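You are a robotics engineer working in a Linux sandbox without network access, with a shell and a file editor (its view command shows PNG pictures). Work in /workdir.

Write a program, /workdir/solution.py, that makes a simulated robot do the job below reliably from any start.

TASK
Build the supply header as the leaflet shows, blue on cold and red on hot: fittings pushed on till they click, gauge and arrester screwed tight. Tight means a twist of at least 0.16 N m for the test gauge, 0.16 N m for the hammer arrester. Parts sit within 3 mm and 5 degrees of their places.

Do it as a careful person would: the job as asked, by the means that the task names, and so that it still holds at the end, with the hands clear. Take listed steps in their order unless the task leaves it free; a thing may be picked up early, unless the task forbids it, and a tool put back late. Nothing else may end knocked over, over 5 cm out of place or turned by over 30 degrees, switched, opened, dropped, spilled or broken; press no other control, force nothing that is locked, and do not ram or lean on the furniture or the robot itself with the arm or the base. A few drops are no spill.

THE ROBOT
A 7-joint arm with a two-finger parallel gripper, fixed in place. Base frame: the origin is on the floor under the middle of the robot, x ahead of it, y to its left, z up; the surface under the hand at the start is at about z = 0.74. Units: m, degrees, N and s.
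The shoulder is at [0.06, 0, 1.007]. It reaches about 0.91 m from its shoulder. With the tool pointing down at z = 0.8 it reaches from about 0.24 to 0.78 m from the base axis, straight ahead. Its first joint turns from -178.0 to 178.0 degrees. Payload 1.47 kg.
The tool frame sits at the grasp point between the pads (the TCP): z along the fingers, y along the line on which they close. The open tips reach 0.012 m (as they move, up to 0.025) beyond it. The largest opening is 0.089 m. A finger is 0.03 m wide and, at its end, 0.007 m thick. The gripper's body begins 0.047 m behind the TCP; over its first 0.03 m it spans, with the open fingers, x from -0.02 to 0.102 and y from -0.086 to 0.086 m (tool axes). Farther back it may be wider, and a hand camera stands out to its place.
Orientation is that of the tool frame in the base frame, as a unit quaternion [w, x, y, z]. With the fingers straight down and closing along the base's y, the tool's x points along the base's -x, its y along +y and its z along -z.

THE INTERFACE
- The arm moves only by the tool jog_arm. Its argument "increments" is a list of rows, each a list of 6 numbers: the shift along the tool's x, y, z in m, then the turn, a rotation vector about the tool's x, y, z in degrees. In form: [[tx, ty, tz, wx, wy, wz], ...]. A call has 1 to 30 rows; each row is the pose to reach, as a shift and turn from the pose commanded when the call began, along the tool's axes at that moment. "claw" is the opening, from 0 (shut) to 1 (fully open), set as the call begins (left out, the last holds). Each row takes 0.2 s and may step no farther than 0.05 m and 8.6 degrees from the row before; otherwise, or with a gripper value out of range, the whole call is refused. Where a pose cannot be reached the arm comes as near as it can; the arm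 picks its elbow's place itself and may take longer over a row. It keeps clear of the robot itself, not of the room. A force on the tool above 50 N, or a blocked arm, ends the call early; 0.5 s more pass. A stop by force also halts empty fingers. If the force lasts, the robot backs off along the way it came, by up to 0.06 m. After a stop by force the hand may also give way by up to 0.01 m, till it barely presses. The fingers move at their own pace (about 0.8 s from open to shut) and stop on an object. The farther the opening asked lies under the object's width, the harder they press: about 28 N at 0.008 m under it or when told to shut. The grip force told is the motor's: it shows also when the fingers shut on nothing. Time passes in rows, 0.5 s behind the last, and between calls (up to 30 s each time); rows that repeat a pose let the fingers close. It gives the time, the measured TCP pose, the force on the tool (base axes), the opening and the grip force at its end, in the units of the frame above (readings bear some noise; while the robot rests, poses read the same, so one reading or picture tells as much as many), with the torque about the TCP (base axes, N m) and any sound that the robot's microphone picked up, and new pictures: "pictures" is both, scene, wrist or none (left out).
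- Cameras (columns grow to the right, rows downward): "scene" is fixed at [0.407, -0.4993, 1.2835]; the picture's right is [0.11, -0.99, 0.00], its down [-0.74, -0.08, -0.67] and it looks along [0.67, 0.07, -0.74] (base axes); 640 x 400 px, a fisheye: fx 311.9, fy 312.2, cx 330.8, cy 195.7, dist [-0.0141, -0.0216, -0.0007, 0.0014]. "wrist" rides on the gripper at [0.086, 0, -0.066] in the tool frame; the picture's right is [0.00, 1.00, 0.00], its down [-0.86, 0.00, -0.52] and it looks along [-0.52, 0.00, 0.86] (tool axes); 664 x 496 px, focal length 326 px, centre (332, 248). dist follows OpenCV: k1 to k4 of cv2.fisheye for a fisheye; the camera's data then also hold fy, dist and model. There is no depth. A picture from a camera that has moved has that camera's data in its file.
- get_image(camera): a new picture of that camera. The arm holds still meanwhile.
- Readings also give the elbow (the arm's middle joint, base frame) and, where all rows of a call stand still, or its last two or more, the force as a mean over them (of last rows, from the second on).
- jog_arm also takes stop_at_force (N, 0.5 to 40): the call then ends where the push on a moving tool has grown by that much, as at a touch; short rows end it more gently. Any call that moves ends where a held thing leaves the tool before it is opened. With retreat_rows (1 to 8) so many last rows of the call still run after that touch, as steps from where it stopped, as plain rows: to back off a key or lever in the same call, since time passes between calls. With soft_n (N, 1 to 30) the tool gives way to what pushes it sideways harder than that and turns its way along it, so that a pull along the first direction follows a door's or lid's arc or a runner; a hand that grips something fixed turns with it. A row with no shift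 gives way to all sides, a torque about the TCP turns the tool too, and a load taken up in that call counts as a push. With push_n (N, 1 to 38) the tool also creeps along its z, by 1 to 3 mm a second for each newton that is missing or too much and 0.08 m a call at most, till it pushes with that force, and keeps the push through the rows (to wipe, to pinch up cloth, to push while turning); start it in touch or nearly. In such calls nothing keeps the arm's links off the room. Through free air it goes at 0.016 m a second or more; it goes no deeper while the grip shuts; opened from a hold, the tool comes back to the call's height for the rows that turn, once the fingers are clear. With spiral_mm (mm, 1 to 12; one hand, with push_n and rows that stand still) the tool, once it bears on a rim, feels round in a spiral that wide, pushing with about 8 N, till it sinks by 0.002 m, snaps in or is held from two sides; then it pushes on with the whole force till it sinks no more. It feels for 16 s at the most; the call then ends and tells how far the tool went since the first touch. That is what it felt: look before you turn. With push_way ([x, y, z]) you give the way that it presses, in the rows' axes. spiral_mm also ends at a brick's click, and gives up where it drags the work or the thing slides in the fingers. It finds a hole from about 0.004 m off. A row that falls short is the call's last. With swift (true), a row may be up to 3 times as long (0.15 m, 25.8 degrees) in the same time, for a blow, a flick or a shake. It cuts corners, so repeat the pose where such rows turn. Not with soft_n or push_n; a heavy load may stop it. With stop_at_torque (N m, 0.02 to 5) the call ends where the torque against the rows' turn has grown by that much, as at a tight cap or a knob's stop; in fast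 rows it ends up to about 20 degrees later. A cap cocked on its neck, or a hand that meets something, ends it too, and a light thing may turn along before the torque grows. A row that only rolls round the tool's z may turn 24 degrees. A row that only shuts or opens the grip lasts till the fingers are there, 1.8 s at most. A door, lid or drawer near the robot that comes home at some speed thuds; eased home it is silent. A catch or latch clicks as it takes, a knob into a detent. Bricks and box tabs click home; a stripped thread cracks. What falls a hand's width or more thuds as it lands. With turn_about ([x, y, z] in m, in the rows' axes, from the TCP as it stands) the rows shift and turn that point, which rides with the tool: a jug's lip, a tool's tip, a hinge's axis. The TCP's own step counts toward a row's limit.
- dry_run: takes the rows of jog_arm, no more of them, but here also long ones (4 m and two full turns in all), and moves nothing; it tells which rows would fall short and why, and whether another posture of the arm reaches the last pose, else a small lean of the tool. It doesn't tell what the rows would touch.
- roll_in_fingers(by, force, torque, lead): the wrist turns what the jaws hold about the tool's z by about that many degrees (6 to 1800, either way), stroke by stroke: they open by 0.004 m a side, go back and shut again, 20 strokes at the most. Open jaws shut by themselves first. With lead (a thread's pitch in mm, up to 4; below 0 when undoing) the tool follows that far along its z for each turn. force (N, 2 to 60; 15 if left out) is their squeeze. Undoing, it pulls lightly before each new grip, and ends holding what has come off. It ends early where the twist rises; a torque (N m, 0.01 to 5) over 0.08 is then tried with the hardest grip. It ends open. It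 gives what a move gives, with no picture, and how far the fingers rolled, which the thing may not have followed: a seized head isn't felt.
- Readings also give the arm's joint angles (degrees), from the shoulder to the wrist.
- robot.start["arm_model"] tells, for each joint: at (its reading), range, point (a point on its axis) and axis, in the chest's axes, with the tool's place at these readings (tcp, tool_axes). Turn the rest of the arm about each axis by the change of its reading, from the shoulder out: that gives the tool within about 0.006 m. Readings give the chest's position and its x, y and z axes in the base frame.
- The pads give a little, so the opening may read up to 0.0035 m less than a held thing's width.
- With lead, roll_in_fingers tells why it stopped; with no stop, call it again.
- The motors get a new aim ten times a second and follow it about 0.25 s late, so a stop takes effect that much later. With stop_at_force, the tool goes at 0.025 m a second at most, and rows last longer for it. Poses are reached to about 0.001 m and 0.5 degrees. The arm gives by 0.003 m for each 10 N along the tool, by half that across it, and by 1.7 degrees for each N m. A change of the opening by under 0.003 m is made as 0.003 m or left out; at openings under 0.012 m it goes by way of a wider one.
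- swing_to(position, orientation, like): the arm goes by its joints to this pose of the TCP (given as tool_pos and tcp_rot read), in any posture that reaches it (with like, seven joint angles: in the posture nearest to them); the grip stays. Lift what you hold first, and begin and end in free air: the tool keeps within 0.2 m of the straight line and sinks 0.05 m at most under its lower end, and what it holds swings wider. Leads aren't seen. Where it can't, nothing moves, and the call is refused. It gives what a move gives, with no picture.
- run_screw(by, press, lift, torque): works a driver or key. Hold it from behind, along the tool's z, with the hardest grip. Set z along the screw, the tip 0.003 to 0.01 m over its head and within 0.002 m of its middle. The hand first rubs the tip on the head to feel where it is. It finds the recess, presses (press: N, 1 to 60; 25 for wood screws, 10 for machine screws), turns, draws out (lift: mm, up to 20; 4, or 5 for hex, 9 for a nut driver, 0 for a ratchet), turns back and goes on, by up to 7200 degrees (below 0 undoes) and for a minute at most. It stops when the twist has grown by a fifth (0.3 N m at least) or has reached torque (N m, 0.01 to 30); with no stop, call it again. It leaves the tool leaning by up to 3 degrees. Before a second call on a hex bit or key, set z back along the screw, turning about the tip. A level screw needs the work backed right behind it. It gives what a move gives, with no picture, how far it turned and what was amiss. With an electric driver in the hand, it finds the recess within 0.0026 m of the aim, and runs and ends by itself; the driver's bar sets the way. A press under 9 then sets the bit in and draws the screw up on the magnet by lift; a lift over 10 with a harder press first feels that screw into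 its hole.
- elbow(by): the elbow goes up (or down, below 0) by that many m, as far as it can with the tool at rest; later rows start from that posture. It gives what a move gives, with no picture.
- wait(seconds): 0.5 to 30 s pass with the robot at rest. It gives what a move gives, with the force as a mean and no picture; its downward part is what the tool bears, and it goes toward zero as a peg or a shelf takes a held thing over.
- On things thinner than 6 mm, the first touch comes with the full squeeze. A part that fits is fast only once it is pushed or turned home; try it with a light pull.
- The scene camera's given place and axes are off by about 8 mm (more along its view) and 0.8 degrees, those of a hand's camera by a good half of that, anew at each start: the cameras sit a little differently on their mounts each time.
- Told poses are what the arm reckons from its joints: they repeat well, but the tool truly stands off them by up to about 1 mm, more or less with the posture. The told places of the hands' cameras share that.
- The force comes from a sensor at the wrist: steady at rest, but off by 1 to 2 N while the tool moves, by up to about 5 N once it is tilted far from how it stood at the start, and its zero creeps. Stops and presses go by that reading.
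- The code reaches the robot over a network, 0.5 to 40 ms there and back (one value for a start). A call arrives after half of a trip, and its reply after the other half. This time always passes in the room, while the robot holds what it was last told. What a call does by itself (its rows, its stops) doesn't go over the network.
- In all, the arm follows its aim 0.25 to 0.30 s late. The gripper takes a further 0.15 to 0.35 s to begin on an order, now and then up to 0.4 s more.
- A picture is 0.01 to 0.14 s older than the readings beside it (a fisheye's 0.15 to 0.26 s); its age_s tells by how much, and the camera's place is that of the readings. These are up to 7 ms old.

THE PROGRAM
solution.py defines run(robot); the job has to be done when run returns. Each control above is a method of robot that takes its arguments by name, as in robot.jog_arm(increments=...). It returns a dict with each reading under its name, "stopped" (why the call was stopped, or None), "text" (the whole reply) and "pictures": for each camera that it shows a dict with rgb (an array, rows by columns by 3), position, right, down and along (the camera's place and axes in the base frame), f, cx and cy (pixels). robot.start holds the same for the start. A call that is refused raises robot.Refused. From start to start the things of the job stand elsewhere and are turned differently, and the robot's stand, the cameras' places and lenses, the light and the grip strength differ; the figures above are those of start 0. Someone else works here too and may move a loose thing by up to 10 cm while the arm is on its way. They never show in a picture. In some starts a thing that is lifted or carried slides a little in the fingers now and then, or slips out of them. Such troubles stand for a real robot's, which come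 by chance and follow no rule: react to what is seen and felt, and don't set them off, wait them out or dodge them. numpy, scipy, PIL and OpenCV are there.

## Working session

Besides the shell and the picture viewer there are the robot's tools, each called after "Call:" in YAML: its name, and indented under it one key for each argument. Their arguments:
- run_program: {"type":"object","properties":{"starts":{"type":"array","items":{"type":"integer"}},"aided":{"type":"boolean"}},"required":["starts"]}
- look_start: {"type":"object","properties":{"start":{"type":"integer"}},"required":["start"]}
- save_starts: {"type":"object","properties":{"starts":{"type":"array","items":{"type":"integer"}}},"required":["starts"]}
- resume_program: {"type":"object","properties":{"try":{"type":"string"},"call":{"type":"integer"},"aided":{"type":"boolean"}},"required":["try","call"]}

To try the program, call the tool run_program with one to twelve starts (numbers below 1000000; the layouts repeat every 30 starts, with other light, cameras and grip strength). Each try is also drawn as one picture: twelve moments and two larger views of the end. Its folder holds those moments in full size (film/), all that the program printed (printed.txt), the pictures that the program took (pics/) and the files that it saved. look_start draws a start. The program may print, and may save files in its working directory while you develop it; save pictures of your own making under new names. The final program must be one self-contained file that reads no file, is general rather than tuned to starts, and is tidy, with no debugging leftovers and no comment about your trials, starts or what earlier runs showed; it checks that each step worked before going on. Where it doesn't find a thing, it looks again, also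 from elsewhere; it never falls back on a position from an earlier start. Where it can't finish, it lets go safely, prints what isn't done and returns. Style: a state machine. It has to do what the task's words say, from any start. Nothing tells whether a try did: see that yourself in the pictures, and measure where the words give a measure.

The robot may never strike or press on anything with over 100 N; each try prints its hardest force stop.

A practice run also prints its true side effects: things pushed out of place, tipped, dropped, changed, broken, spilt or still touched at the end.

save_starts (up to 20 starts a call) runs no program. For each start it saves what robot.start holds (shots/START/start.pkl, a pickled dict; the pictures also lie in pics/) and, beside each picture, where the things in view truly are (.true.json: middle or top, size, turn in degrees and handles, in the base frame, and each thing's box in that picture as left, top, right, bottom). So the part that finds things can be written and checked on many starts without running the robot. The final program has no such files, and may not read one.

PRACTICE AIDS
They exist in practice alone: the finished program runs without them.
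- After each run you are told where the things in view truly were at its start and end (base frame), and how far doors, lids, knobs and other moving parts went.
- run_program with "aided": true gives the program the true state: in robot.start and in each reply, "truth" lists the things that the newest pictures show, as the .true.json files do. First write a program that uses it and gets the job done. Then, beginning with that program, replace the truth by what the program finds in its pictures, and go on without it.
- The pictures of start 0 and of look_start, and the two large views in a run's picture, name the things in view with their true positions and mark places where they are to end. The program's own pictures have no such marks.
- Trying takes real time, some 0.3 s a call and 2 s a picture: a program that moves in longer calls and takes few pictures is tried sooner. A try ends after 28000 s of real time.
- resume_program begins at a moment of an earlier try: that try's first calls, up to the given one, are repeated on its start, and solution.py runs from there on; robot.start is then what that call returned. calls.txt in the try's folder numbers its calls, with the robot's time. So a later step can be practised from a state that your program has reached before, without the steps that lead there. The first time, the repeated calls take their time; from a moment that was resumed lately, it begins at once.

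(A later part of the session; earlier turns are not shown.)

```bash
cd /workdir; cat src/45_scene.py src/50_kinematics.py src/60_arm.py
```

```text
# ---------------------------------------------------------------- what is known of the table

def flat(numbers):
    """A step on the table: two shifts and a turn."""
    return nudge([numbers[0], numbers[1], 0, 0, 0, numbers[2]])


def fit_on_table(pictures, shape, pose, others, reaches):
    """Slides and turns a thing till its outline fits. Gives its pose and the share that is matched."""
    middle = shift(place_of(shape.at(pose).frame).mean(0))

    def moved(numbers):
        return middle @ flat(numbers) @ inverse(middle) @ pose

    numbers, (match,) = fit_outlines(pictures, lambda numbers, i: (pictures[i].camera, [(shape, moved(numbers))]),
                                     [0.01, 0.01, 5], others, reaches)
    return moved(numbers), match


def fit_freely(pictures, part, others):
    """Fits a part's outline in views from several sides. If it is then about upright or level,
    or about on the table, it is taken to be exactly so."""
    kind, middle = part.kind, shift(part.middle)

    def moved(numbers):
        return middle @ nudge(numbers) @ inverse(middle) @ part.pose

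    numbers, (match,) = fit_outlines(pictures, lambda numbers, i: (pictures[i].camera, [(kind.shape, moved(numbers))]),
                          [0.004] * 3 + [10] * 3, others, (5, 3, 2, 2))
    fitted = Part(kind, moved(numbers))
    trace("free", match, numbers, fitted.middle, fitted.tilt)
    square = 90 * round(fitted.tilt / 90)
    facing = turn(Z, heading(fitted.pose[:3, 2]) + 90)
    roll = heading((inverse(facing @ turn(X, fitted.tilt)) @ fitted.pose)[:3, 0]) if kind.lever else 0
    pose = (shift(fitted.middle) @ facing @ turn(X, square if abs(fitted.tilt - square) < 7 else fitted.tilt)
            @ turn(Z, roll) @ shift(0, 0, -kind.length / 2))
    over_table = carry(pose, kind.finest_skin[0])[:, 2].min() - TABLE_Z
    return Part(kind, shift(0, 0, -over_table if over_table < 0.003 else 0) @ pose)


def fit_in_hand(picture, kind, grip, others):
    """Finds how a part sits between the pads, near the given grip."""
    pads = shift(0, 0, 0.012)

    def held(numbers):
        x, y, z, swing, roll = numbers
        return pads @ nudge([x, y, z, 0, swing, 0]) @ inverse(pads) @ inverse(grip) @ turn(Z, roll)

    numbers, (match,) = fit_outlines([picture], lambda numbers, _: (picture.camera, [(kind.shape, picture.tool @ held(numbers))]),
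                          [MM, 0.7 * MM, 2 * MM, 1.5, 4 if kind.lever else 0.001], others, (12, 8, 5, 3, 2), 40)
    trace("fits", match, numbers * [1000, 1000, 1000, 1, 1])
    return inverse(held(numbers))


class Scene:
    """The board, what stands round it, the loose parts and the mounted ones."""

    def __init__(self):
        self.mount = np.eye(4)       # how the camera sits off its told place
        self.board = None
        self.table = TABLE
        self.props = []              # leaflet and racks
        self.loose, self.mounted = [], []
        self.misses = []             # poses of the tool at which a grip has failed

    def fixtures(self):
        return union(self.table, *([] if self.board is None else [BOARD.at(self.board)]), *self.props,
                     *[part.solid for part in self.mounted])

    def solid(self, without=None):
        return union(self.fixtures(), *[part.solid for part in self.loose if part is not without])

    def nearest(self, place, kind=None, within=0.13):
        parts = [part for part in self.loose if kind in (None, part.kind) and norm(part.middle - place) < within]
        return min(parts, key=lambda part: norm(part.middle - place), default=None)

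    def missing(self):
        """The kinds of the parts that are still needed but not known to be anywhere."""
        needed, known = [seat.kind for seat in SEATS[len(self.mounted):]], [part.kind for part in self.loose]
        return [kind for kind in KINDS for _ in range(needed.count(kind) - known.count(kind))]

    def on_worktop(self, places):
        x, y, _ = carry(inverse(self.board), places).T
        return (x > -0.36) & (x < 0.33) & (abs(y) < 0.585) & (norm((places - SHOULDER)[:, :2]) < 0.91)

    def floor(self, places):
        """The height over the table on which a part would rest at each place; NaN where there's no room."""
        low = places * [1, 1, 0] + (TABLE_Z + 0.010) * Z
        heights = np.where(BOARD.at(self.board).distance(low) < 0, PLATE_TOP, 0)
        for rack in self.props[1:]:
            heights[rack.distance(low) < 0] = RACK_FLOOR
        room = self.solid().distance(low + 0.015 * Z) > 0.004
        return np.where(self.on_worktop(places) & room, heights, np.nan)

    def find_board(self, picture):
        search = Search([picture], TABLE)
        spots = search.spots(COPPER, TABLE_Z + 0.04, 0.02)
        spots = spots[abs(norm(spots) - 0.6) < 0.3] + TABLE_Z * Z
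        poses = all_products(shift(spots), turn(Z, np.arange(0, 360, 15.0)) @ shift(0.04, 0, 0))
        pose, _ = search.best_of(BOARD, 0.008, poses, [0.01, 0.01, 0, 0, 0, 5])
        pose, rating = search.best_of(BOARD, 0.008, pose @ turn(Z, [0, 180]), [0.004, 0.004, 0, 0, 0, 2])
        if rating > 0.18:
            pose, match = fit_on_table([picture], BOARD, pose, TABLE, (12, 8, 4, 2))
            if match > 0.3:
                self.board, self.table = pose, WORKTOP.at(pose)
        return self.board is not None

    def calibrate(self, pictures):
        """Finds the board's pose and the camera's mount together, from views of it from all sides."""
        def arrange(numbers, i):
            camera = pictures[i].told @ self.mount @ nudge(numbers[:6]) @ nudge(numbers[9 + 6 * i:15 + 6 * i])
            return camera, [(BOARD, self.board @ flat(numbers[6:9]))]

        spread = [0.004] * 3 + [0.6] * 3 + [0.008, 0.008, 2] + ([0.0004] * 3 + [0.04] * 3) * len(pictures)
        numbers, (match,) = fit_outlines(pictures, arrange, spread, TABLE, (14, 8, 4, 2, 2))
        if match > 0.6:
            self.mount, self.board = self.mount @ nudge(numbers[:6]), self.board @ flat(numbers[6:9])
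            self.table = WORKTOP.at(self.board)
        return match > 0.6

    def find_props(self, pictures):
        """Finds the leaflet behind the board, and the two racks."""
        self.props = []
        search = Search(pictures, self.fixtures())
        steps = grid(np.arange(0.12, 0.34, 0.02), np.arange(-0.3, 0.3, 0.03), [0], [0], [0], np.arange(-32, 33, 8))
        pose, rating = search.best_of(LEAFLET, 0.012, self.board @ nudge(steps), [0.01, 0.015, 0, 0, 0, 4])
        if rating < 0.15:
            return False
        self.props.append(LEAFLET.at(fit_on_table(pictures, LEAFLET, pose, TABLE, (12, 6, 3))[0]).painted(ANY))
        search.discount(self.props[0])
        for _ in range(2):
            spots = search.spots(WOOD, TABLE_Z + 0.017, 0.015)
            spots = spots[self.on_worktop(spots)] + TABLE_Z * Z
            poses = all_products(shift(spots), turn(Z, np.arange(0, 180, 15.0)))
            pose, rating = search.best_of(RACK, 0.008, poses, [0.008, 0.008, 0, 0, 0, 5])
            if rating < 0.15:
                return False
            self.props.append(RACK.at(fit_on_table(pictures, RACK, pose, TABLE, (6, 3))[0]))
            search.discount(self.props[-1])
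        return True

    def find_parts(self, pictures):
        """Finds the loose parts that rest in the usual ways."""
        self.loose = Search(pictures, self.fixtures()).parts(self.floor)

    def find_stray(self, pictures, near):
        """Looks for one more part near a place, in any pose, and most likely of a kind that is missing."""
        weights = {seat.kind: 1 if seat.kind in self.missing() else 0.7 for seat in SEATS[len(self.mounted):]}
        part = Search(pictures, self.solid()).stray(weights, lambda at: norm((at - near)[:, :2]) < 0.06, self.floor)
        return part and fit_freely(pictures, part, self.solid())

    def forget(self, pictures):
        """Drops the loose parts in whose places the pictures show the bare table."""
        search = Search(pictures, self.fixtures())
        self.loose = [part for part in self.loose if not pictures or search.bareness(part) < 0.75]

    def confirm(self, picture, part):
        """Fits a loose part to a picture taken from near by, and drops it if it isn't there."""
        others = self.solid(part)
        part.pose, match = fit_on_table([picture], part.kind.shape, part.pose, others, (14, 8, 4, 2))
        score, say = Search([picture], others).rate(part.kind.fine_skin, part.pose[None])[:, 0]
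        trace("confirm", match, score / max(say, 1e-9))
        if match < 0.35 and score < 0.6 * say:
            self.loose.remove(part)
        self.forget([picture])


# ---------------------------------------------------------------- the arm's reach and bulk

SHOULDER = np.array([0.06, 0, 1.007])
LINKS = MM * np.array([[0, 0, 0], [0, 0, 293], [52.5, 0, 0], [-77.5, 0, 342.5], [0, 0, 0], [-76, 0, 97], [0, 0, 150]])
LOWEST = np.array([-135, -80, -60, 30, -110, -60, -160])
HIGHEST = np.array([135, 110, 60, 160, 110, 150, 160])
DOWNWARD = turn(X, 180)

# The hand and its camera, with the room that they pass through in backing off from a grip.
HAND = union(box((-22, 22), (-52, 52), (-80, -47), DARK), box((-40, 40), (-56, 56), (-150, -80), DARK),
             box((-66, -40), (-22, 22), (-220, -92), DARK), box((62, 106), (-25, 25), (-170, -47), DARK),
             box((40, 100), (-15, 15), (-230, -100), DARK), rod(-290, -150, 46, DARK))
HAND_POINTS = HAND.skin(0.02)[0]
FINGER_POINTS = MM * np.concatenate([grid((-15, -7.5, 0, 7.5, 15), (0, 7), (0, -8)),
                                     grid((-15, -5, 5, 15), (0, 10), (-16, -26, -36)),
                                     grid((-15, -5, 5, 15), (2, 18), (-44,)),
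                                     grid((-16, -5, 5, 16), (16, 28, 41), (-52,)),
                                     grid((-16, 0, 16), (41,), (-64, -76, -90, -110, -130))])


def finger_points(opening):
    one = FINGER_POINTS + [0, opening / 2, tip_reach(opening)]
    return np.concatenate([one, one * [1, -1, 1]])


def forward(joints):
    """For rows of joint angles in degrees: the tool's poses, and each joint's place and axis."""
    axes, place = np.tile(np.eye(3), (len(joints), 1, 1)), np.tile(SHOULDER, (len(joints), 1))
    places, pivots = [], []
    for i, (link, angle) in enumerate(zip(LINKS, np.radians(joints).T[..., None])):
        a, b, pivot = (2, 0, 1) if i % 2 else (0, 1, 2)
        places.append(place)
        pivots.append(axes[..., pivot].copy())
        axes[..., a], axes[..., b] = (np.cos(angle) * axes[..., a] + np.sin(angle) * axes[..., b],
                                      np.cos(angle) * axes[..., b] - np.sin(angle) * axes[..., a])
        place = place + axes @ link
    tools = shift(place)
    tools[:, :3, :3] = axes * [-1, -1, 1]
    return tools, np.stack(places, 1), np.stack(pivots, 1)


def solve(tools, near=None):
    """Joint angles for these poses, near a given posture or else with the elbow up and the forearm
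    little rolled; NaN if there are none."""
    if near is None:
        joints = np.tile([0.0, 25, 0, 90, 0, 55, 0], (len(tools), 1))
        joints[:, 0] = heading(place_of(tools) - 0.2 * tools[:, :3, 2] - SHOULDER)
        left = np.swapaxes(forward(joints)[0], 1, 2)[:, :3, :3] @ tools[:, :3, :3]
        joints[:, 6] = np.degrees(np.arctan2(left[:, 1, 0] - left[:, 0, 1], left[:, 0, 0] + left[:, 1, 1]))
    else:
        joints = np.tile(near, (len(tools), 1))
    first = joints.copy()
    for pull in [1e-3] * 9 + [0] * 6:
        at, places, pivots = forward(joints)
        twist = np.cross(at[:, :3, :3], tools[:, :3, :3], axis=1).sum(2) / 2
        miss = np.c_[place_of(tools) - place_of(at), 0.2 * twist]
        slopes = np.concatenate([np.cross(pivots, place_of(at)[:, None] - places), 0.2 * pivots], 2)
        easing = pull * np.array([0, 0, 1, 0, 0.3, 0, 0])
        step = np.linalg.solve(slopes @ np.swapaxes(slopes, 1, 2) + np.diag(easing + 2e-5),
                               slopes @ miss[..., None] - (easing * np.radians(joints - first))[..., None])[..., 0]
        joints = joints + np.degrees(step / np.maximum(1, abs(step).max(1, keepdims=True) / 0.4))
        joints[:, 3] = np.maximum(joints[:, 3], LOWEST[3])
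    joints[:, 6] = wrapped(joints[:, 6])
    beyond = (joints < LOWEST) | (joints > HIGHEST) if near is None else abs(joints - near) > 70
    joints[(norm(miss) > 0.5 * MM) | beyond.any(1)] = np.nan
    return joints


def strain(joints):
    """How awkward a posture is: the arm nearly stretched, or the wrist twisted far."""
    return (np.maximum(55 - joints[:, 3], 0) / 25 + abs(joints[:, 4]) / 200
            + abs(joints[:, 6]) / 1500 + np.maximum(abs(joints[:, 6]) - 125, 0) / 100)


def arm_gap(solid, joints, limit):
    """The room between the solid and the hand's body, wrist and forearm."""
    tools, places, _ = forward(joints)
    forearm = places[:, 4:5] + np.linspace(0, 1, 7)[:, None] * (places[:, 3:4] - places[:, 4:5])
    return np.minimum(solid.distance(carry(tools, HAND_POINTS), limit).min(1),
                      solid.distance(forearm, limit + 0.06).min(1) - 0.06)


def swept(start, end, shift_step, turn_step):
    """Postures on the straight way through joint space, no farther apart than these steps."""
    tools = forward(np.linspace(start, end, 25))[0]
    shifts = norm(np.diff(place_of(tools), axis=0)).max() * 24
    turns = np.degrees(Rotation.from_matrix((inverse(tools[:-1]) @ tools[1:])[:, :3, :3]).magnitude().max()) * 24
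    return np.linspace(start, end, 2 + int(max(shifts / shift_step, turns / turn_step)))


def raised(joints):
    """This posture, and others ever higher over it and nearer to the robot."""
    tool = forward(joints[None])[0][0]
    inward = unit((SHOULDER - place_of(tool)) * [1, 1, 0])
    lifts = np.array([up * Z + back * up * inward for up in (0.04, 0.08, 0.13, 0.2) for back in (0, 0.7)])
    postures = np.vstack([joints, solve(shift(lifts) @ tool, joints), [joints[0], -10, 0, 105, 0, 80, joints[6]]])
    return postures[np.isfinite(postures[:, 0])]


def route(solid, start, goal, points, caution):
    """Postures from start to goal between which the arm and these points of the tool stay clear of
    the solid, and high enough for a part that has been put in their way; None if there are none."""
    ends = place_of(forward(np.array([start, goal]))[0])

    def gaps(joints):
        placed = carry(forward(joints)[0], points)
        return np.c_[np.minimum(solid.distance(placed).min(1), arm_gap(solid, joints, 0.04)),
                     placed[..., 2].min(1) - TABLE_Z - 0.06]

    def clear(first, second):
        if (first.tobytes(), second.tobytes()) not in checked:
            joints = swept(first, second, 0.015, 7)
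            away = norm(place_of(forward(joints)[0])[:, None] - ends)
            needed = (at_ends - 0.25 * abs(at_ends) - MM + 0.25 * caution * away[..., None]).min(1)
            checked[first.tobytes(), second.tobytes()] = (gaps(joints) >= np.minimum(needed, 0.028 * caution)).all()
        return checked[first.tobytes(), second.tobytes()]

    at_ends, checked = gaps(np.array([start, goal])), {}
    ways = [np.array([start, out, back, goal]) for out in raised(start) for back in raised(goal)]
    for way in sorted(ways, key=lambda way: norm(np.diff(way, axis=0)).sum()):
        if clear(way[0], way[1]) and clear(way[2], way[3]) and clear(way[1], way[2]):
            return way
    return None


# ---------------------------------------------------------------- moving

class Setback(Exception):
    """A step didn't go as planned."""


class NoWay(Setback):
    """A move wasn't begun, as no free way was found for it."""


class Arm:
    """The robot's controls in terms of poses in the base frame."""

    def __init__(self, robot):
        self.robot = robot
        self.clicks = 0              # fittings heard to snap on, less those heard to pop off
        self.squeezes = False
        self.note(robot.start)

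    def note(self, reply):
        self.opening = reply["opening"]
        self.clicks += str(reply.get("heard")).count("snap") - str(reply.get("heard")).count("pop")
        self.joints, self.force = np.array(reply["joint angles"]), np.array(reply["wrist_force"])
        self.tool = shift(reply["tool_pos"])
        self.tool[:3, :3] = Rotation.from_quat(np.roll(reply["tcp_rot"], -1)).as_matrix()
        return reply

    @property
    def holds(self):
        return self.squeezes and self.opening > 0.008

    def jog(self, rows, may_stop=False, **options):
        held = self.holds and "claw" not in options
        reply = self.note(self.robot.jog_arm(increments=np.asarray(rows, float).tolist(), **options))
        if held and not self.holds:
            raise Setback("the part has left the fingers")
        if reply["stopped"] and not may_stop:
            raise Setback(reply["stopped"])
        return reply

    def stay(self, rows=1, **options):
        return self.jog(np.zeros((rows, 6)), **options)

    def rest(self, seconds):
        self.note(self.robot.wait(seconds=seconds))

    def set_opening(self, opening):
        self.squeezes = opening == 0
        self.stay(claw=float(np.clip(opening / FULL_OPENING, 0, 1)))

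    def glide(self, tool, pace=0.025, **options):
        """Goes straight to a pose that is near."""
        step = step_of(inverse(self.tool) @ tool)
        count = int(np.clip(np.ceil(max(norm(step[:3]) / pace, norm(step[3:]) / 6)), 1, 30))
        return self.jog(np.linspace(np.zeros(6), step, count + 1)[1:], **options)

    def settle(self, tool):
        """Goes straight to a pose and takes up what is left of the way."""
        for _ in range(2):
            left = step_of(inverse(self.tool) @ tool)
            if norm(left[:3]) < 0.3 * MM and norm(left[3:]) < 0.3:
                break
            self.glide(tool)

    def rise(self, height, pace=0.025):
        self.glide(shift(0, 0, height) @ self.tool, pace)

    def lower(self, depth, pace, force=3):
        """Goes straight down by this much at the most. Tells whether it met something."""
        return bool(self.glide(shift(0, 0, -depth) @ self.tool, pace, stop_at_force=force, may_stop=True)["stopped"])

    def push_down(self, force, rows=6, **options):
        return self.stay(rows, push_n=force, push_way=(-self.tool[2, :3]).tolist(), may_stop=True, **options)

    def roll(self, degrees, lead, **options):
        """Turns a screwed part till something stops it. Gives the reason."""
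        self.squeezes = False
        for _ in range(4):
            reply = self.note(self.robot.roll_in_fingers(by=degrees, lead=np.sign(degrees) * lead, **options))
            trace("roll", reply["fingers rolled"], reply["stopped"])
            if reply["stopped"]:
                return reply["stopped"]
        return ""

    def follow(self, tools):
        while len(tools):
            rows = np.array([step_of(step) for step in inverse(self.tool) @ tools[:30]])
            count = np.argmax(np.r_[norm(rows[:, 3:]), 180] > 140)
            self.jog(rows[:count])
            tools = tools[count:]

    def swing(self, tool):
        """Goes by the joints to a pose high over the table, in the posture that the plans assume."""
        quaternion = np.roll(Rotation.from_matrix(tool[:3, :3]).as_quat(), 1)
        self.note(self.robot.swing_to(position=place_of(tool).tolist(), orientation=quaternion.tolist(),
                                      like=solve(tool[None])[0].tolist()))

    def snapshot(self):
        return self.robot.get_image(camera="wrist")["pictures"]["wrist"], self.tool, self.opening

    def travel(self, tool, solid, load=np.zeros((0, 3))):
        """Goes to a pose by a way that keeps the arm and the points of its load clear of the solid."""
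        start, goal = solve(np.array([self.tool, tool]))
        if not abs(start[6] - self.joints[6]) < 120:
            start = self.joints
        points = np.concatenate([finger_points(self.opening), load])
        ways = (route(solid, start, goal, points, caution) for caution in (1, 0.4) if np.isfinite(goal[0]))
        way = next((way for way in ways if way is not None), None)
        if way is None:
            raise NoWay("there is no free way")
        for start, end in zip(way, way[1:]):
            if (start != end).any():
                self.follow(forward(swept(start, end, 0.035, 6)[1:])[0])
        self.settle(tool)
```

```bash
cd /workdir; cat src/55_plan.py
```

```text
# ---------------------------------------------------------------- choosing grips

SLACK = 0.012        # how much wider than a part the jaws open to take it or let it go
STAND_OFF = 0.07     # how far back from a grip the hand looks at the part
SPINS = turn(Z, np.arange(0, 360, 15.0))


@dataclass
class Grips:
    """Ways to hold a part: the tool's pose in the part's frame, the width between the pads, and what
    speaks against each. Once rated for a part where it is, also the tool's pose and opening there."""
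    pose: np.ndarray
    width: np.ndarray
    cost: np.ndarray
    tool: np.ndarray
    opening: np.ndarray

    def only(self, which):
        return Grips(*(field[which] for field in vars(self).values()))


@cache
def side_grips(kind, tilt_step=15):
    """Grips with the pads on a part's sides, the tool leaning by any angle to its axis."""
    low, high = kind.span
    side, tilt, across, height = grid((0, 90, 180, 270) if kind.lever else (0,), np.arange(-180, 180, tilt_step),
                                      np.arange(-4, 5) * 0.0025, np.arange(low - 0.006, high + 0.012, 0.005)).T
    lever = kind.lever * (side % 180 > 0)
    width = 2 * kind.radius + lever
    tips = shift(np.c_[lever / 2, 0 * lever, height]) @ turn(Z, side) @ shift(np.outer(across, X))
    tips = tips @ turn(Y, tilt) @ DOWNWARD
    poses = tips @ shift(np.outer(-tip_reach(width), Z))
    heights = np.arange(low, high, MM)
    x, _, z = np.moveaxis(carry(inverse(tips), np.outer(heights, Z)), -1, 0)
    margin = 0.002 if kind.radius > 0.01 else 0.001
    on_pad = (abs(x) < 0.015 - margin) & (z < -margin) & (z > -0.034)
    held = on_pad.sum(1) * MM
    middle, aside = ((on_pad * values).sum(1) * MM / np.maximum(held, MM) for values in (heights, x))
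    cost = 0.8 * np.maximum(1 - held / min(high - low, 0.024), 0) + 3 * middle + 40 * abs(aside)
    cost += 20 * (kind.lever - lever) + 8 * abs(middle - kind.length / 2) * abs(np.sin(np.radians(tilt)))
    grips = Grips(poses, width, cost, poses, width + SLACK).only(held > 0.007)
    fits = kind.shape.distance(carry(grips.pose, HAND_POINTS), 0.01).min(1) > 0.008
    return grips.only(fits & (carry(inverse(grips.pose), kind.skin[0])[..., 2].min(1) > -0.038))


@cache
def end_grips(kind):
    """Grips with the pads on a part's two ends."""
    across, depth = grid(np.arange(-3, 4) * 0.004, (0.009, 0.005, 0.001, -0.003)).T
    spins = all_products(turn(Z, np.arange(0, 360, 7.5)), turn(X, [90, -90]))
    poses = shift(0, 0, kind.length / 2) @ all_products(
        spins, shift(np.c_[across, 0 * depth, depth - tip_reach(kind.length)]))
    width, cost = np.full(len(poses), kind.length), np.tile(1 + 30 * abs(across) - 40 * depth, len(spins))
    return Grips(poses, width, cost, poses, np.minimum(width + SLACK, FULL_OPENING)).only(width < FULL_OPENING - 0.008)


def lean(tools):
    return angle_between(tools[..., :3, 2], -Z)


def rate_tools(tools, widths, openings, solid):
    """What speaks against having the hand at each of these poses round a part; inf where it can't be."""
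    costs, sizes = np.full(len(tools), np.inf), np.broadcast_to(np.c_[widths, openings], (len(tools), 2))
    for width, opening in np.unique(sizes, axis=0):
        points = finger_points(opening) + (tip_reach(width) - tip_reach(opening)) * Z
        some = np.flatnonzero((sizes == (width, opening)).all(1) & (lean(tools) < 62))
        some = some[carry(tools[some], points)[..., 2].min(1, initial=9) > TABLE_Z + 1.8 * MM]
        fingers_gap = solid.only(solid.colour != GREY).distance(carry(tools[some], points), 0.012).min(1)
        some, fingers_gap = some[fingers_gap > 1.5 * MM], fingers_gap[fingers_gap > 1.5 * MM]
        joints = solve(tools[some])
        some, fingers_gap, joints = (a[np.isfinite(joints[:, 0])] for a in (some, fingers_gap, joints))
        backed, body_gap = solve(tools[some] @ shift(0, 0, -STAND_OFF)), arm_gap(solid, joints, 0.025)
        cost = np.maximum(strain(joints), strain(backed)) + (1 - fingers_gap / 0.012) ** 2 + (1 - body_gap / 0.025) ** 2
        costs[some] = np.where(np.isfinite(cost) & (body_gap > 0.005), cost, np.inf)
    return costs


def placed(grips, part, spins, slant=0.3):
    """These grips, spun about the part's axis in each way that leaves the jaws no more than this off level."""
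    grips = grips.only(np.repeat(np.arange(len(grips.cost)), len(spins)))
    grips.pose = np.tile(spins, (len(grips.cost) // len(spins), 1, 1)) @ grips.pose
    grips.tool = part.pose @ grips.pose
    grips.cost = grips.cost + (lean(grips.tool) / 90) ** 2 + 2 * abs(grips.tool[:, 2, 1])
    return grips.only(abs(grips.tool[:, 2, 1]) < slant)


def square_grips(part, tilt_step=15, most_lean=50, slant=0.3):
    level = (heading(part.pose[2]) + 45) % 90 - 45
    spins = SPINS if not part.kind.lever else turn(Z, [0.0, level] if part.lies else [0.0])
    grips = placed(side_grips(part.kind, tilt_step), part, spins, 0.75 if part.kind.lever else slant)
    return grips.only(lean(grips.tool) < most_lean)


def rough_grips(part):
    """Grips for fetching a part that can't be taken squarely: with slanting jaws, by its ends, or askew."""
    sets = [square_grips(part, 15, 62, 0.75)]
    for square in (placed(end_grips(part.kind), part, SPINS[:1]), square_grips(part, 7.5, 62)):
        pivots = shift(carry(square.tool, np.array([[0, 0, 0.015]]))[:, 0])
        for skew in (0, -10, 10, -20, 20, -30, 30):
            sets.append(Grips(square.pose, square.width, square.cost + abs(skew) / 25,
                              pivots @ turn(Z, skew) @ inverse(pivots) @ square.tool,
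                              np.minimum(square.opening + abs(skew) * 0.0008, FULL_OPENING)))
    return Grips(*map(np.concatenate, zip(*(vars(grips).values() for grips in sets))))


def awkwardness(part, grips):
    """What speaks against closing the jaws on a lying part: that its surface faces upward where they
    first meet it, so that they would ride up. inf if it does so much, or if they aren't clear of it."""
    places, normals, _ = part.kind.finest_skin
    x, y, z = np.moveaxis(carry(inverse(grips.tool) @ part.pose, places), -1, 0)
    between = (abs(x) < 0.015) & (z < tip_reach(grips.width)[:, None])
    sides = np.where(between, [y, -y], -1)
    first = sides > sides.max(2, keepdims=True) - 0.4 * MM
    rise = (first @ (unit(normals) @ part.pose[2, :3]) / first.sum(2)).max(0).clip(0)
    return np.where((rise < 0.45) & (sides.max((0, 2)) < grips.opening / 2 - 0.002), 5 * rise ** 2, np.inf)


def usable(part, grips, solid, enough=400):
    """The best of these grips for which the hand has room and reach, and which won't ride up on the part."""
    grips = grips.only(np.argsort(grips.cost))
    extra = np.full(len(grips.cost), np.inf)
    for some in np.array_split(np.arange(len(extra)), 1 + len(extra) // 500):
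        if np.isfinite(extra).sum() < enough:
            extra[some] = rate_tools(grips.tool[some], grips.width[some], grips.opening[some], solid)
            some = some[np.isfinite(extra[some]) & part.lies]
            extra[some] += awkwardness(part, grips.only(some))
    grips.cost = grips.cost + extra
    return grips.only(np.isfinite(extra))


@dataclass
class Move:
    """To take a part with this grip and bring it to this pose, on its seat or on the table."""
    part: Part
    grip: Grips
    target: np.ndarray
    mounts: bool


def best_move(part, grips, targets, solid, mounts=False):
    tools = (targets[:, None] @ grips.pose).reshape(-1, 4, 4)
    target, grip = grid(range(len(targets)), range(len(grips.cost))).astype(int).T
    costs = grips.cost[grip] + (lean(tools) / (35 if mounts else 70)) ** 2
    order = np.argsort(costs)
    order = order[lean(tools[order]) < 62]
    best, least = None, np.inf
    for some in np.array_split(order[:4000], 1 + len(order[:4000]) // 400):
        if len(some) and costs[some[0]] < least:
            widths = grips.width[grip[some]]
            total = costs[some] + rate_tools(tools[some], widths, widths + SLACK, solid)
            if total.min() < least:
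                best, least = some[total.argmin()], total.min()
    return None if best is None else Move(part, grips.only(grip[best]), targets[target[best]], mounts)


def free_spots(scene, part):
    """Clear places in easy reach for putting a part down, the best first."""
    spots = carry(scene.board, grid(np.arange(-0.28, 0.0, 0.02), np.arange(-0.5, 0.51, 0.02), [0]))
    spots = spots[abs(norm((spots - SHOULDER)[:, :2]) - 0.48) < 0.14]
    solid = scene.solid(part)
    solid = solid.only(place_of(solid.frame)[:, 2] > TABLE_Z)
    room = solid.distance(spots + 0.02 * Z, 0.12)
    merit = room - 0.12 * norm(spots - part.middle) - 0.2 * abs(norm((spots - SHOULDER)[:, :2]) - 0.5)
    merit[room < 0.05] = -np.inf
    for _ in range(4):
        if np.isfinite(merit.max()):
            spot = spots[merit.argmax()]
            merit[norm(spots - spot) < 0.1] = -np.inf
            yield spot * [1, 1, 0]


def tilt_of(grips):
    return angle_between(grips.pose[..., :3, 2], -Z)


def upending(grips):
    """The grips that leave the hand over the table and its camera on top when the part stands."""
    return grips.only((tilt_of(grips) < 62) & ((grips.pose[:, 2, 0] > 0) | (tilt_of(grips) < 32)))


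def grounded(part):
    """The part's pose, the same way up, on the table at the origin and with its top towards -y."""
    foot = np.r_[part.middle[:2], carry(part.pose, part.kind.fine_skin[0])[:, 2].min() - TABLE_Z]
    return turn(Z, -90 - heading(part.pose[:3, 2])) @ shift(-foot) @ part.pose


def shifting_move(part, grips, spot, solid):
    """The best move that puts a part down on a spot the same way up as it is."""
    return best_move(part, grips, shift(spot) @ SPINS @ grounded(part), solid)


def possible_moves(scene, part, seat):
    """Moves that bring a part nearer to its seat, or None for each that can't be made: to mount it,
    to stand it up in easy reach, to lay it so that it can be stood up, or just to fetch it."""
    kind, solid, spots = part.kind, scene.solid(part), list(free_spots(scene, part))
    standing, *lying, _ = kind.resting_poses()

    def promising(grips):
        for miss in scene.misses:
            unlike = norm(place_of(grips.tool - miss)) / 0.03 + norm((grips.tool - miss)[:, :3, 1:]).max(1) / 0.4
            grips.cost = grips.cost + np.maximum(1 - unlike, 0)
        return usable(part, grips, solid)

    grips = promising(upending(square_grips(part)))
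    if seat and part.tilt < 10:
        fit = tilt_of(grips) < (1 if kind.lead else 46 if kind.radius < 0.01 or not is_far(part) else 16)
        fit &= (norm(grips.pose[:, :2, 3]) < 0.1 * MM) | (not kind.lead)
        targets = seat.pose(scene.board) @ (SPINS[:1] if kind.lever else SPINS)
        yield best_move(part, grips.only(fit), targets, solid, True)
    for spot in spots:
        yield best_move(part, grips, shift(spot) @ SPINS @ standing[0], solid)
    grips = square_grips(part)
    grips = promising(grips.only(part.lies | (abs(tilt_of(grips) - 90) < 62)))
    lying = np.array([poses[0] for poses in lying] + [grounded(part)] * bool(part.lies))
    for spot in spots if len(grips.cost) else ():
        for away in (0, -30, 30, -60, 60, -90, 90):
            way = shift(spot) @ turn(Z, heading(spot - SHOULDER) + 90 + away)
            move = best_move(part, grips, way @ lying, solid)
            laid = move and Part(kind, move.target)
            if laid and len(usable(laid, upending(square_grips(laid)), solid, 1).cost):
                yield move
    grips = promising(rough_grips(part))
    for spot in spots:
        yield shifting_move(part, grips, spot, solid)


def looking_pose(move, solid):
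    """A pose just behind the grip from which the camera looks down on the part steeply, if it can."""
    pads = move.grip.tool @ shift(0, 0, 0.015)
    tools = pads @ turn(Y, [0, 15, 30, 45]) @ shift(0, 0, -0.015 - STAND_OFF)
    slant = angle_between(place_of(tools @ CAMERA) - move.part.middle, Z)
    costs = rate_tools(tools, move.grip.opening, move.grip.opening, solid) + np.maximum(slant - 35, 0) / 10
    return tools[(costs + [0, 0.3, 0.6, 0.9]).argmin()]


def pose_over(valve, solid):
    """A pose from which the camera sees a standing valve with its lever straight behind it, or before it."""
    tools = all_products(turn(Y, [0, 15, 30]), turn(Z, [180, 0])) @ DOWNWARD @ shift(0, 0, -STAND_OFF)
    tools = valve.pose @ shift(0, 0, valve.kind.length) @ tools
    costs = rate_tools(tools, 0.06, 0.06, solid) + [0, 1, 0.3, 2, 0.6, 3]
    return tools[costs.argmin()] if np.isfinite(costs.min()) else None


def has_room(tool, opening, solid):
    joints = solve(tool[None])
    return (np.isfinite(joints[0, 0]) and arm_gap(solid, joints, 0.04)[0] > 0.02
            and solid.distance(carry(tool, finger_points(opening))).min() > 0.02)


def is_far(part):
    return norm((part.middle - SHOULDER)[:2]) > 0.63


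def plan_move(scene, part, seat):
    return next(filter(None, possible_moves(scene, part, seat)), None)


def gets_walled_in(scene, part):
    """Whether the header will be in the way of taking this part by the time that it is needed."""
    last = max(i for i, seat in enumerate(SEATS) if seat.kind is part.kind)
    header = [seat.kind.shape.at(seat.pose(scene.board)) for seat in SEATS[:last]]
    now, then = (usable(part, square_grips(part), union(scene.fixtures(), *more), 50).cost.min(initial=9)
                 for more in ([], header))
    return then > now + 0.7


def fingertip_pose(top, solid, near):
    """The tool's pose for pressing on a part's top with the shut fingers' tips, or their edge."""
    tilts = np.array([0, 10, -10, 20, -20, 30, -30])
    touches = turn(X, tilts) @ shift(np.c_[0 * tilts, 0.007 * np.sign(tilts), np.full(7, tip_reach(0))]) @ DOWNWARD
    tools = shift(top) @ all_products(SPINS, touches)
    costs = rate_tools(shift(0, 0, 0.015) @ tools, 0, 0, solid) + (lean(tools) / 20) ** 2
    costs += angle_between(tools[:, :3, 0], near[:3, 0]) / 600
    return tools[costs.argmin()] if np.isfinite(costs.min()) else None
```

```bash
cd /workdir; cat src/70_job.py
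```

```text
# ---------------------------------------------------------------- the job

TWIST = 0.25         # N m, a safe step over the 0.16 that count as tight
HOVER = 0.028        # how high a part waits over the rim or table that it is to meet
MOST_EFFORTS = 24    # moves and setbacks for any one seat


def outward_view(azimuth, out=0.56, height=1.08, tilt=31):
    return shift(SHOULDER * [1, 1, 0]) @ turn(Z, azimuth) @ shift(out, 0, height) @ turn(Y, -tilt) @ DOWNWARD


def view_of(place, spin, distance):
    """A pose of the tool from which the camera looks down on a place on the table."""
    tilt = 12 + 120 * max(norm((place - SHOULDER)[:2]) - 0.62, 0)
    return (shift(*place[:2], TABLE_Z) @ turn(Z, heading(place - SHOULDER)) @ turn(Y, -tilt) @ turn(Z, spin)
            @ DOWNWARD @ shift(0.456 * distance - 0.056, 0, -distance))


class Job:
    """The states of the work. Each state is a method that gives the next one."""

    def __init__(self, robot):
        self.arm, self.scene = Arm(robot), Scene()
        self.surveyed = False
        self.move = None             # the move under way
        self.grip = None             # the tool's pose in the frame of the part that it holds
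        self.proud = 0.0             # how far the part on the present seat is over its seated height
        self.tight = False           # whether it has been screwed tight
        self.last_place = None       # where the part of the last move was last known to be
        self.favourite = None        # the part to go on with
        self.to_park = []            # places of parts to be taken out of the header's way
        self.not_found = 0
        self.efforts = 0

    @property
    def seat(self):
        return SEATS[len(self.scene.mounted)]

    @property
    def held(self):
        return Part(self.move.part.kind, self.arm.tool @ inverse(self.grip))

    @property
    def seated(self):
        return Part(self.move.part.kind, self.move.target)

    def picture(self, snapshot=None):
        return Picture(*(snapshot or self.arm.snapshot()), self.scene.mount, self.scene.solid())

    def go(self, tool, *obstacles):
        load = np.zeros((0, 3)) if self.grip is None else carry(inverse(self.grip), self.held.kind.skin[0])
        self.arm.travel(tool, union(self.scene.solid(), *obstacles), load)

    def snapshots(self, tools, *obstacles):
        """Takes a picture from each of these poses to which the arm has a way."""
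        taken = []
        for tool in tools:
            if has_room(tool, self.arm.opening, self.scene.solid()):
                with suppress(NoWay):
                    self.go(tool, *obstacles)
                    taken.append(self.arm.snapshot())
        return taken

    @property
    def aside(self):
        """An angle by which views are varied, so that no look after a setback is quite like the last."""
        return 9 * np.sin(2 * self.efforts)

    def row(self, *stance):
        """Views along the table."""
        azimuth = heading(place_of(self.scene.board) - SHOULDER) + self.aside
        return [outward_view(azimuth + side, *stance) for side in (-54, -27, 0, 27, 54)]

    def ring(self, place, distances=(0.255, 0.31)):
        """Views of a place from four sides, each from the first distance at which there is room."""
        solid = self.scene.solid()
        sides = [[view_of(place, spin + self.aside, far) for far in distances] for spin in (125, 45, -45, -125)]
        return [max(views, key=lambda tool: has_room(tool, self.arm.opening, solid)) for views in sides]

    def take(self, tool, grip):
        """Slides the open fingers round a part, from behind, and closes them on it."""
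        arm = self.arm
        arm.glide(tool @ shift(0, 0, -STAND_OFF))
        arm.glide(tool, 0.004, stop_at_force=7)
        arm.settle(tool)
        arm.set_opening(0)
        trace("grip", arm.opening, grip.width, lean(arm.tool), arm.force)
        if not grip.width - 0.0055 < arm.opening < grip.opening - SLACK + 0.005:
            raise Setback(f"the jaws didn't close squarely on the {self.move.part.kind.name}")
        self.grip = grip.pose

    def let_go(self):
        self.last_place, self.grip = self.held.middle, None
        self.arm.set_opening(max(self.move.grip.width, self.arm.opening * self.arm.holds) + SLACK)
        self.arm.glide(self.arm.tool @ shift(0, 0, -STAND_OFF))

    # -- getting to know the table

    def find_board(self):
        self.scene = Scene()
        self.arm.swing(outward_view(0))
        for azimuth in (0, 30, -30, 60, -60):
            self.go(outward_view(azimuth + self.aside))
            if self.scene.find_board(self.picture()):
                return self.survey
        raise Setback("the header's board is not in sight")

    def survey(self):
        scene = self.scene
        row, ring = self.snapshots(self.row()), self.snapshots(self.ring(place_of(scene.board)))
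        if len(row + ring) < 6 or not scene.calibrate([self.picture(taken) for taken in row[1:-1] + ring]):
            raise Setback("the board doesn't show clearly")
        pictures = [self.picture(taken) for taken in row + ring]
        if not scene.find_props(pictures):
            raise Setback("the leaflet or a rack doesn't show clearly")
        scene.find_parts(pictures)
        self.surveyed, self.last_place = True, place_of(scene.board)
        print(f"found {len(scene.loose)} parts")
        return self.take_stock

    def look_around(self):
        """Looks where a part was last, then from ever more places till none is missing."""
        scene = self.scene
        for views in (self.ring(self.last_place), self.row(), self.ring(place_of(scene.board)), self.row(0.36, 1.1, 12)):
            pictures = [self.picture(taken) for taken in self.snapshots(views)]
            scene.forget(pictures)
            search = Search(pictures, scene.solid())
            for kind in scene.missing() * 3 if pictures else ():
                glimpse = kind in scene.missing() and search.stray({kind: 1}, scene.on_worktop, scene.floor)
                if glimpse:
                    search.discount(glimpse.solid.painted(ANY))
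                    self.inspect(glimpse)
            trace("around", [kind.name for kind in scene.missing()])
            if not scene.missing():
                break
        self.not_found = len(scene.missing())
        return self.take_stock

    def inspect(self, glimpse):
        """Makes sure from near by what has been glimpsed, and how it lies."""
        taken = self.snapshots(self.ring(glimpse.middle, (0.17, 0.2, 0.255, 0.31)), glimpse.solid)
        part = taken and self.scene.find_stray([self.picture(snapshot) for snapshot in taken], glimpse.middle)
        trace("inspect", glimpse.kind.name, glimpse.middle, glimpse.tilt, len(taken), part and (part.kind.name, part.middle.round(4), round(part.tilt)))
        if part:
            self.scene.loose.append(part)
            self.favourite = part

    def take_stock(self):
        self.to_park = [part.middle for part in self.scene.loose if gets_walled_in(self.scene, part)]
        return self.choose

    # -- taking a part

    def choose(self):
        scene = self.scene
        self.efforts += 1
        if len(scene.mounted) == len(SEATS) or self.efforts > MOST_EFFORTS:
            return self.finish
        if len(scene.missing()) > self.not_found:
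            return self.look_around
        while self.to_park:
            part = scene.nearest(self.to_park.pop(), within=0.03)
            self.move = part and plan_move(scene, part, self.seat if part.kind is self.seat.kind else None)
            if self.move:
                return self.approach
        place = place_of(self.seat.pose(scene.board))
        parts = [part for part in scene.loose if part.kind is self.seat.kind]
        for part in sorted(parts, key=lambda part: (part is not self.favourite, part.lies, norm(part.middle - place))):
            self.move = plan_move(scene, part, self.seat)
            if self.move:
                return self.approach
        self.efforts += MOST_EFFORTS // 4
        raise Setback(f"no {self.seat.kind.name} is within reach")

    def approach(self):
        """Looks at the part from just behind the grip, and goes on only if it is still as planned."""
        arm, scene, move, part = self.arm, self.scene, self.move, self.move.part
        planned, self.last_place = Part(part.kind, part.pose), part.middle
        if arm.opening > move.grip.opening:
            arm.set_opening(move.grip.opening)
        self.go(looking_pose(move, scene.solid()))
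        arm.set_opening(move.grip.opening)
        scene.confirm(self.picture(), part)
        if part not in scene.loose or len(scene.missing()) > self.not_found:
            print(f"the {part.kind.name} or a part near it has been moved")
            return self.look_around
        self.favourite = part
        change = part.change_from(planned)
        tool = change @ move.grip.tool
        trace("see", planned.kind.name, step_of(inverse(move.grip.tool) @ tool), "mount" if move.mounts else "shift", move.grip.opening - move.grip.width)
        if (norm(part.middle - planned.middle) > 0.02
                or angle_between(part.pose[:3, 2], (change @ planned.pose)[:3, 2]) > 20
                or np.isinf(rate_tools(tool[None], move.grip.width, move.grip.opening, scene.solid(part))[0])):
            print(f"the {part.kind.name} is not as it was")
            return self.take_stock
        move.part, move.grip.tool = part, tool
        return self.pick

    def pick(self):
        arm, scene, move = self.arm, self.scene, self.move
        scene.misses.append(move.grip.tool)
        scene.loose.remove(move.part)
        self.take(move.grip.tool, move.grip)
        arm.rise(0.025, 0.008)
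        scene.misses.pop()
        return self.carry

    def carry(self):
        """Brings the part over its target, sees how it sits in the fingers, and lines it up."""
        scene, move, kind = self.scene, self.move, self.move.part.kind
        over = shift(0, 0, HOVER + (self.seat.depth if move.mounts else 0)) @ move.target
        self.go(over @ self.grip)
        self.grip = fit_in_hand(self.picture(), kind, self.grip, scene.solid())
        if self.arm.opening < move.grip.width - 0.008:
            raise Setback(f"the {kind.name} has turned in the fingers or left them")
        if move.mounts and kind.lead and (angle_between(self.grip[:3, 2], -Z) > 4
                                          or abs(inverse(self.grip)[0, 3]) > 0.003):
            raise Setback(f"the {kind.name} sits askew in the fingers")
        self.arm.settle(over @ self.grip)
        return self.insert if move.mounts else self.set_down

    def gap(self):
        """How far the held part still is over its target."""
        return self.held.pose[2, 3] - self.move.target[2, 3]

    def set_down(self):
        move = self.move
        if not self.arm.lower(HOVER - 0.008, 0.003, 5):
            self.arm.lower(0.02, 0.001)
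        trace("down", self.held.middle - self.seated.middle, self.arm.force)
        if self.gap() > 0.012:
            raise Setback("something is in the way on the table")
        self.favourite = Part(move.part.kind, shift((self.held.middle - self.seated.middle) * [1, 1, 0]) @ move.target)
        self.scene.loose.append(self.favourite)
        self.let_go()
        return self.choose

    # -- mounting it

    def insert(self):
        """Lowers the part on to its seat, feeling for the way in if it meets the rim."""
        arm, kind, depth = self.arm, self.move.part.kind, self.seat.depth
        rest = depth - 0.002 if kind.lead else 0.004
        if not arm.lower(HOVER - 0.006, 0.003, 5):
            arm.lower(depth + 0.009, 0.001)
        trace("touch", self.gap(), arm.force)
        if self.gap() > rest:
            arm.push_down(7, 8, soft_n=2)
            trace("ease", self.gap(), arm.force)
        if self.gap() > max(rest, depth - 0.004):
            reply = arm.push_down(10, 3, spiral_mm=4)
            trace("spiral", self.gap(), str(reply["stopped"])[:50], reply.get("the tool went since the first touch"), arm.force)
        if self.gap() > rest and not kind.lead:
            arm.push_down(14, 10, soft_n=2)
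            trace("ease", self.gap(), arm.force)
        if not -0.008 < self.gap() < rest + 0.003 and arm.clicks < 1:
            arm.rise(depth + 0.01 - self.gap(), 0.004)
            raise Setback(f"the {kind.name} didn't go on")
        if kind.lead:
            self.tight = "torque asked" in arm.roll(1800, kind.lead, torque=TWIST)
        self.let_go()
        return self.align if kind.lever else self.feel_top

    def feel_top(self):
        """Sets the shut fingertips on the part on the seat, and so finds how high it stands."""
        arm, part = self.arm, self.seated
        tool = fingertip_pose(part.middle + part.kind.length / 2 * Z, self.scene.solid() + part.solid, arm.tool)
        if tool is None:
            raise Setback(f"there is no room over the {part.kind.name}")
        arm.set_opening(0)
        self.go(shift(0, 0, 0.026) @ tool, part.solid)
        if not arm.lower(0.019, 0.002, 5):
            arm.lower(0.014, 0.001)
        self.proud = arm.tool[2, 3] - tool[2, 3]
        trace("top", self.proud, lean(tool), arm.force)
        if self.proud < -0.005:
            self.move = None
            raise Setback(f"the {part.kind.name} has fallen off")
        if not part.kind.lead and self.proud < 0.012:
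            return self.press
        arm.rise(STAND_OFF)
        return self.tick_off if self.tight and self.proud < 0.003 else self.take_off

    def press(self):
        """Presses on the part ever harder till it clicks."""
        arm = self.arm
        for force in (18, 28, 38):
            if arm.clicks < 1:
                arm.push_down(force, soft_n=2)
                trace("push", arm.force, arm.clicks)
        if arm.clicks < 1:
            arm.lower(0.003, 0.0003, 9)
        arm.rise(STAND_OFF, 0.01)
        if arm.clicks < 1:
            return self.take_off
        return self.align if self.seat.kind.lever else self.tick_off

    def take_again(self, pose):
        """Grips the part on the seat, which has this pose."""
        tool = pose @ self.move.grip.pose
        self.go(tool @ shift(0, 0, -STAND_OFF), self.seated.kind.shape.at(pose))
        self.arm.set_opening(self.move.grip.width + SLACK)
        self.take(tool, self.move.grip)

    def align(self):
        """Looks down on a valve on its stub, and turns it till its lever points the right way."""
        arm, scene, valve = self.arm, self.scene, self.seated
        for _ in range(3):
            view = pose_over(valve, scene.solid() + valve.solid)
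            if view is None:
                break
            self.go(view, valve.solid)
            arm.set_opening(0.06)
            pose, match = fit_on_table([self.picture()], valve.kind.shape, valve.pose, scene.solid(), (14, 8, 4, 2))
            error = heading((inverse(valve.pose) @ pose)[:3, 0])
            trace("yaw", error, match, step_of(inverse(valve.pose) @ pose))
            if match < 0.35 or abs(error) < (3 if arm.clicks > 0 else 1.5):
                break
            self.take_again(valve.pose @ turn(Z, error))
            arm.glide(valve.pose @ turn(Z, -error) @ inverse(valve.pose) @ arm.tool)
            trace("turned", arm.force)
            self.let_go()
        return self.tick_off if arm.clicks > 0 else self.feel_top

    def take_off(self):
        """Takes a part off its seat for another try, unless a light pull shows that it is fast after all."""
        arm, kind = self.arm, self.move.part.kind
        print(f"the {kind.name} may not be fast")
        self.take_again(shift(0, 0, self.proud) @ self.move.target)
        if kind.lead:
            self.tight = False
            arm.roll(-1800, kind.lead)
            arm.set_opening(0)
        else:
            weight = arm.force[2]
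            arm.rise(0.0025, 0.0005)
            trace("pull", arm.force, weight)
            if self.proud < 0.003 and weight - arm.force[2] > 5:
                self.let_go()
                return self.tick_off
        arm.rise(self.seat.depth + 0.01, 0.003)
        return self.put_aside

    def tick_off(self):
        self.scene.mounted.append(self.seated)
        print(f"{len(self.scene.mounted)}: the {self.seated.kind.name} is on")
        self.move, self.tight, self.efforts, self.arm.clicks = None, False, 0, 0
        return self.choose

    # -- what goes wrong, and the end

    def recover(self):
        """Gets the hand clear after a setback, and sees whether it still holds the part."""
        arm = self.arm
        arm.rest(2)
        if not self.surveyed:
            return self.find_board
        if self.grip is not None and arm.holds:
            arm.rise(0.015, 0.005)
            return self.put_aside
        if self.grip is not None:
            self.last_place, self.grip = self.held.middle, None
        if arm.holds:
            arm.set_opening(arm.opening + SLACK)
        if arm.tool[2, 3] < TABLE_Z + 0.22:
            arm.glide(arm.tool @ shift(0, 0, -STAND_OFF), 0.01, may_stop=True)
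        if self.move and self.move.mounts and norm((self.last_place - self.seated.middle)[:2]) < 0.015:
            return self.feel_top
        return self.look_around

    def put_aside(self):
        """Makes for a free spot, so that the part can be put down and gripped afresh."""
        part, grips = self.move.part, self.move.grip.only(None)
        grips.pose, grips.width = self.grip[None], np.array([self.arm.opening])
        spots = np.roll(list(free_spots(self.scene, self.held)), self.efforts, axis=0)
        move = next(filter(None, (shifting_move(part, grips, spot, self.scene.solid()) for spot in spots)), None)
        if move is None:
            raise Setback(f"there is no room to put the {part.kind.name} down")
        self.move = move
        return self.carry

    def finish(self):
        with suppress(Setback, self.arm.robot.Refused):
            if self.grip is not None:
                self.arm.lower(0.15, 0.005)
                self.let_go()
            self.go(outward_view(heading(place_of(self.arm.tool) - SHOULDER), 0.4))
        left = [seat.kind.name for seat in SEATS[len(self.scene.mounted):]]
        print("not mounted: " + ", ".join(left) if left else "the header is built")


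def run(robot):
    job = Job(robot)
    state = job.find_board
    while state:
        try:
            state = state()
        except (Setback, robot.Refused, ValueError) as setback:
            print(setback)
            job.efforts += 1
            state = job.recover if job.efforts < MOST_EFFORTS + 4 else job.finish
```

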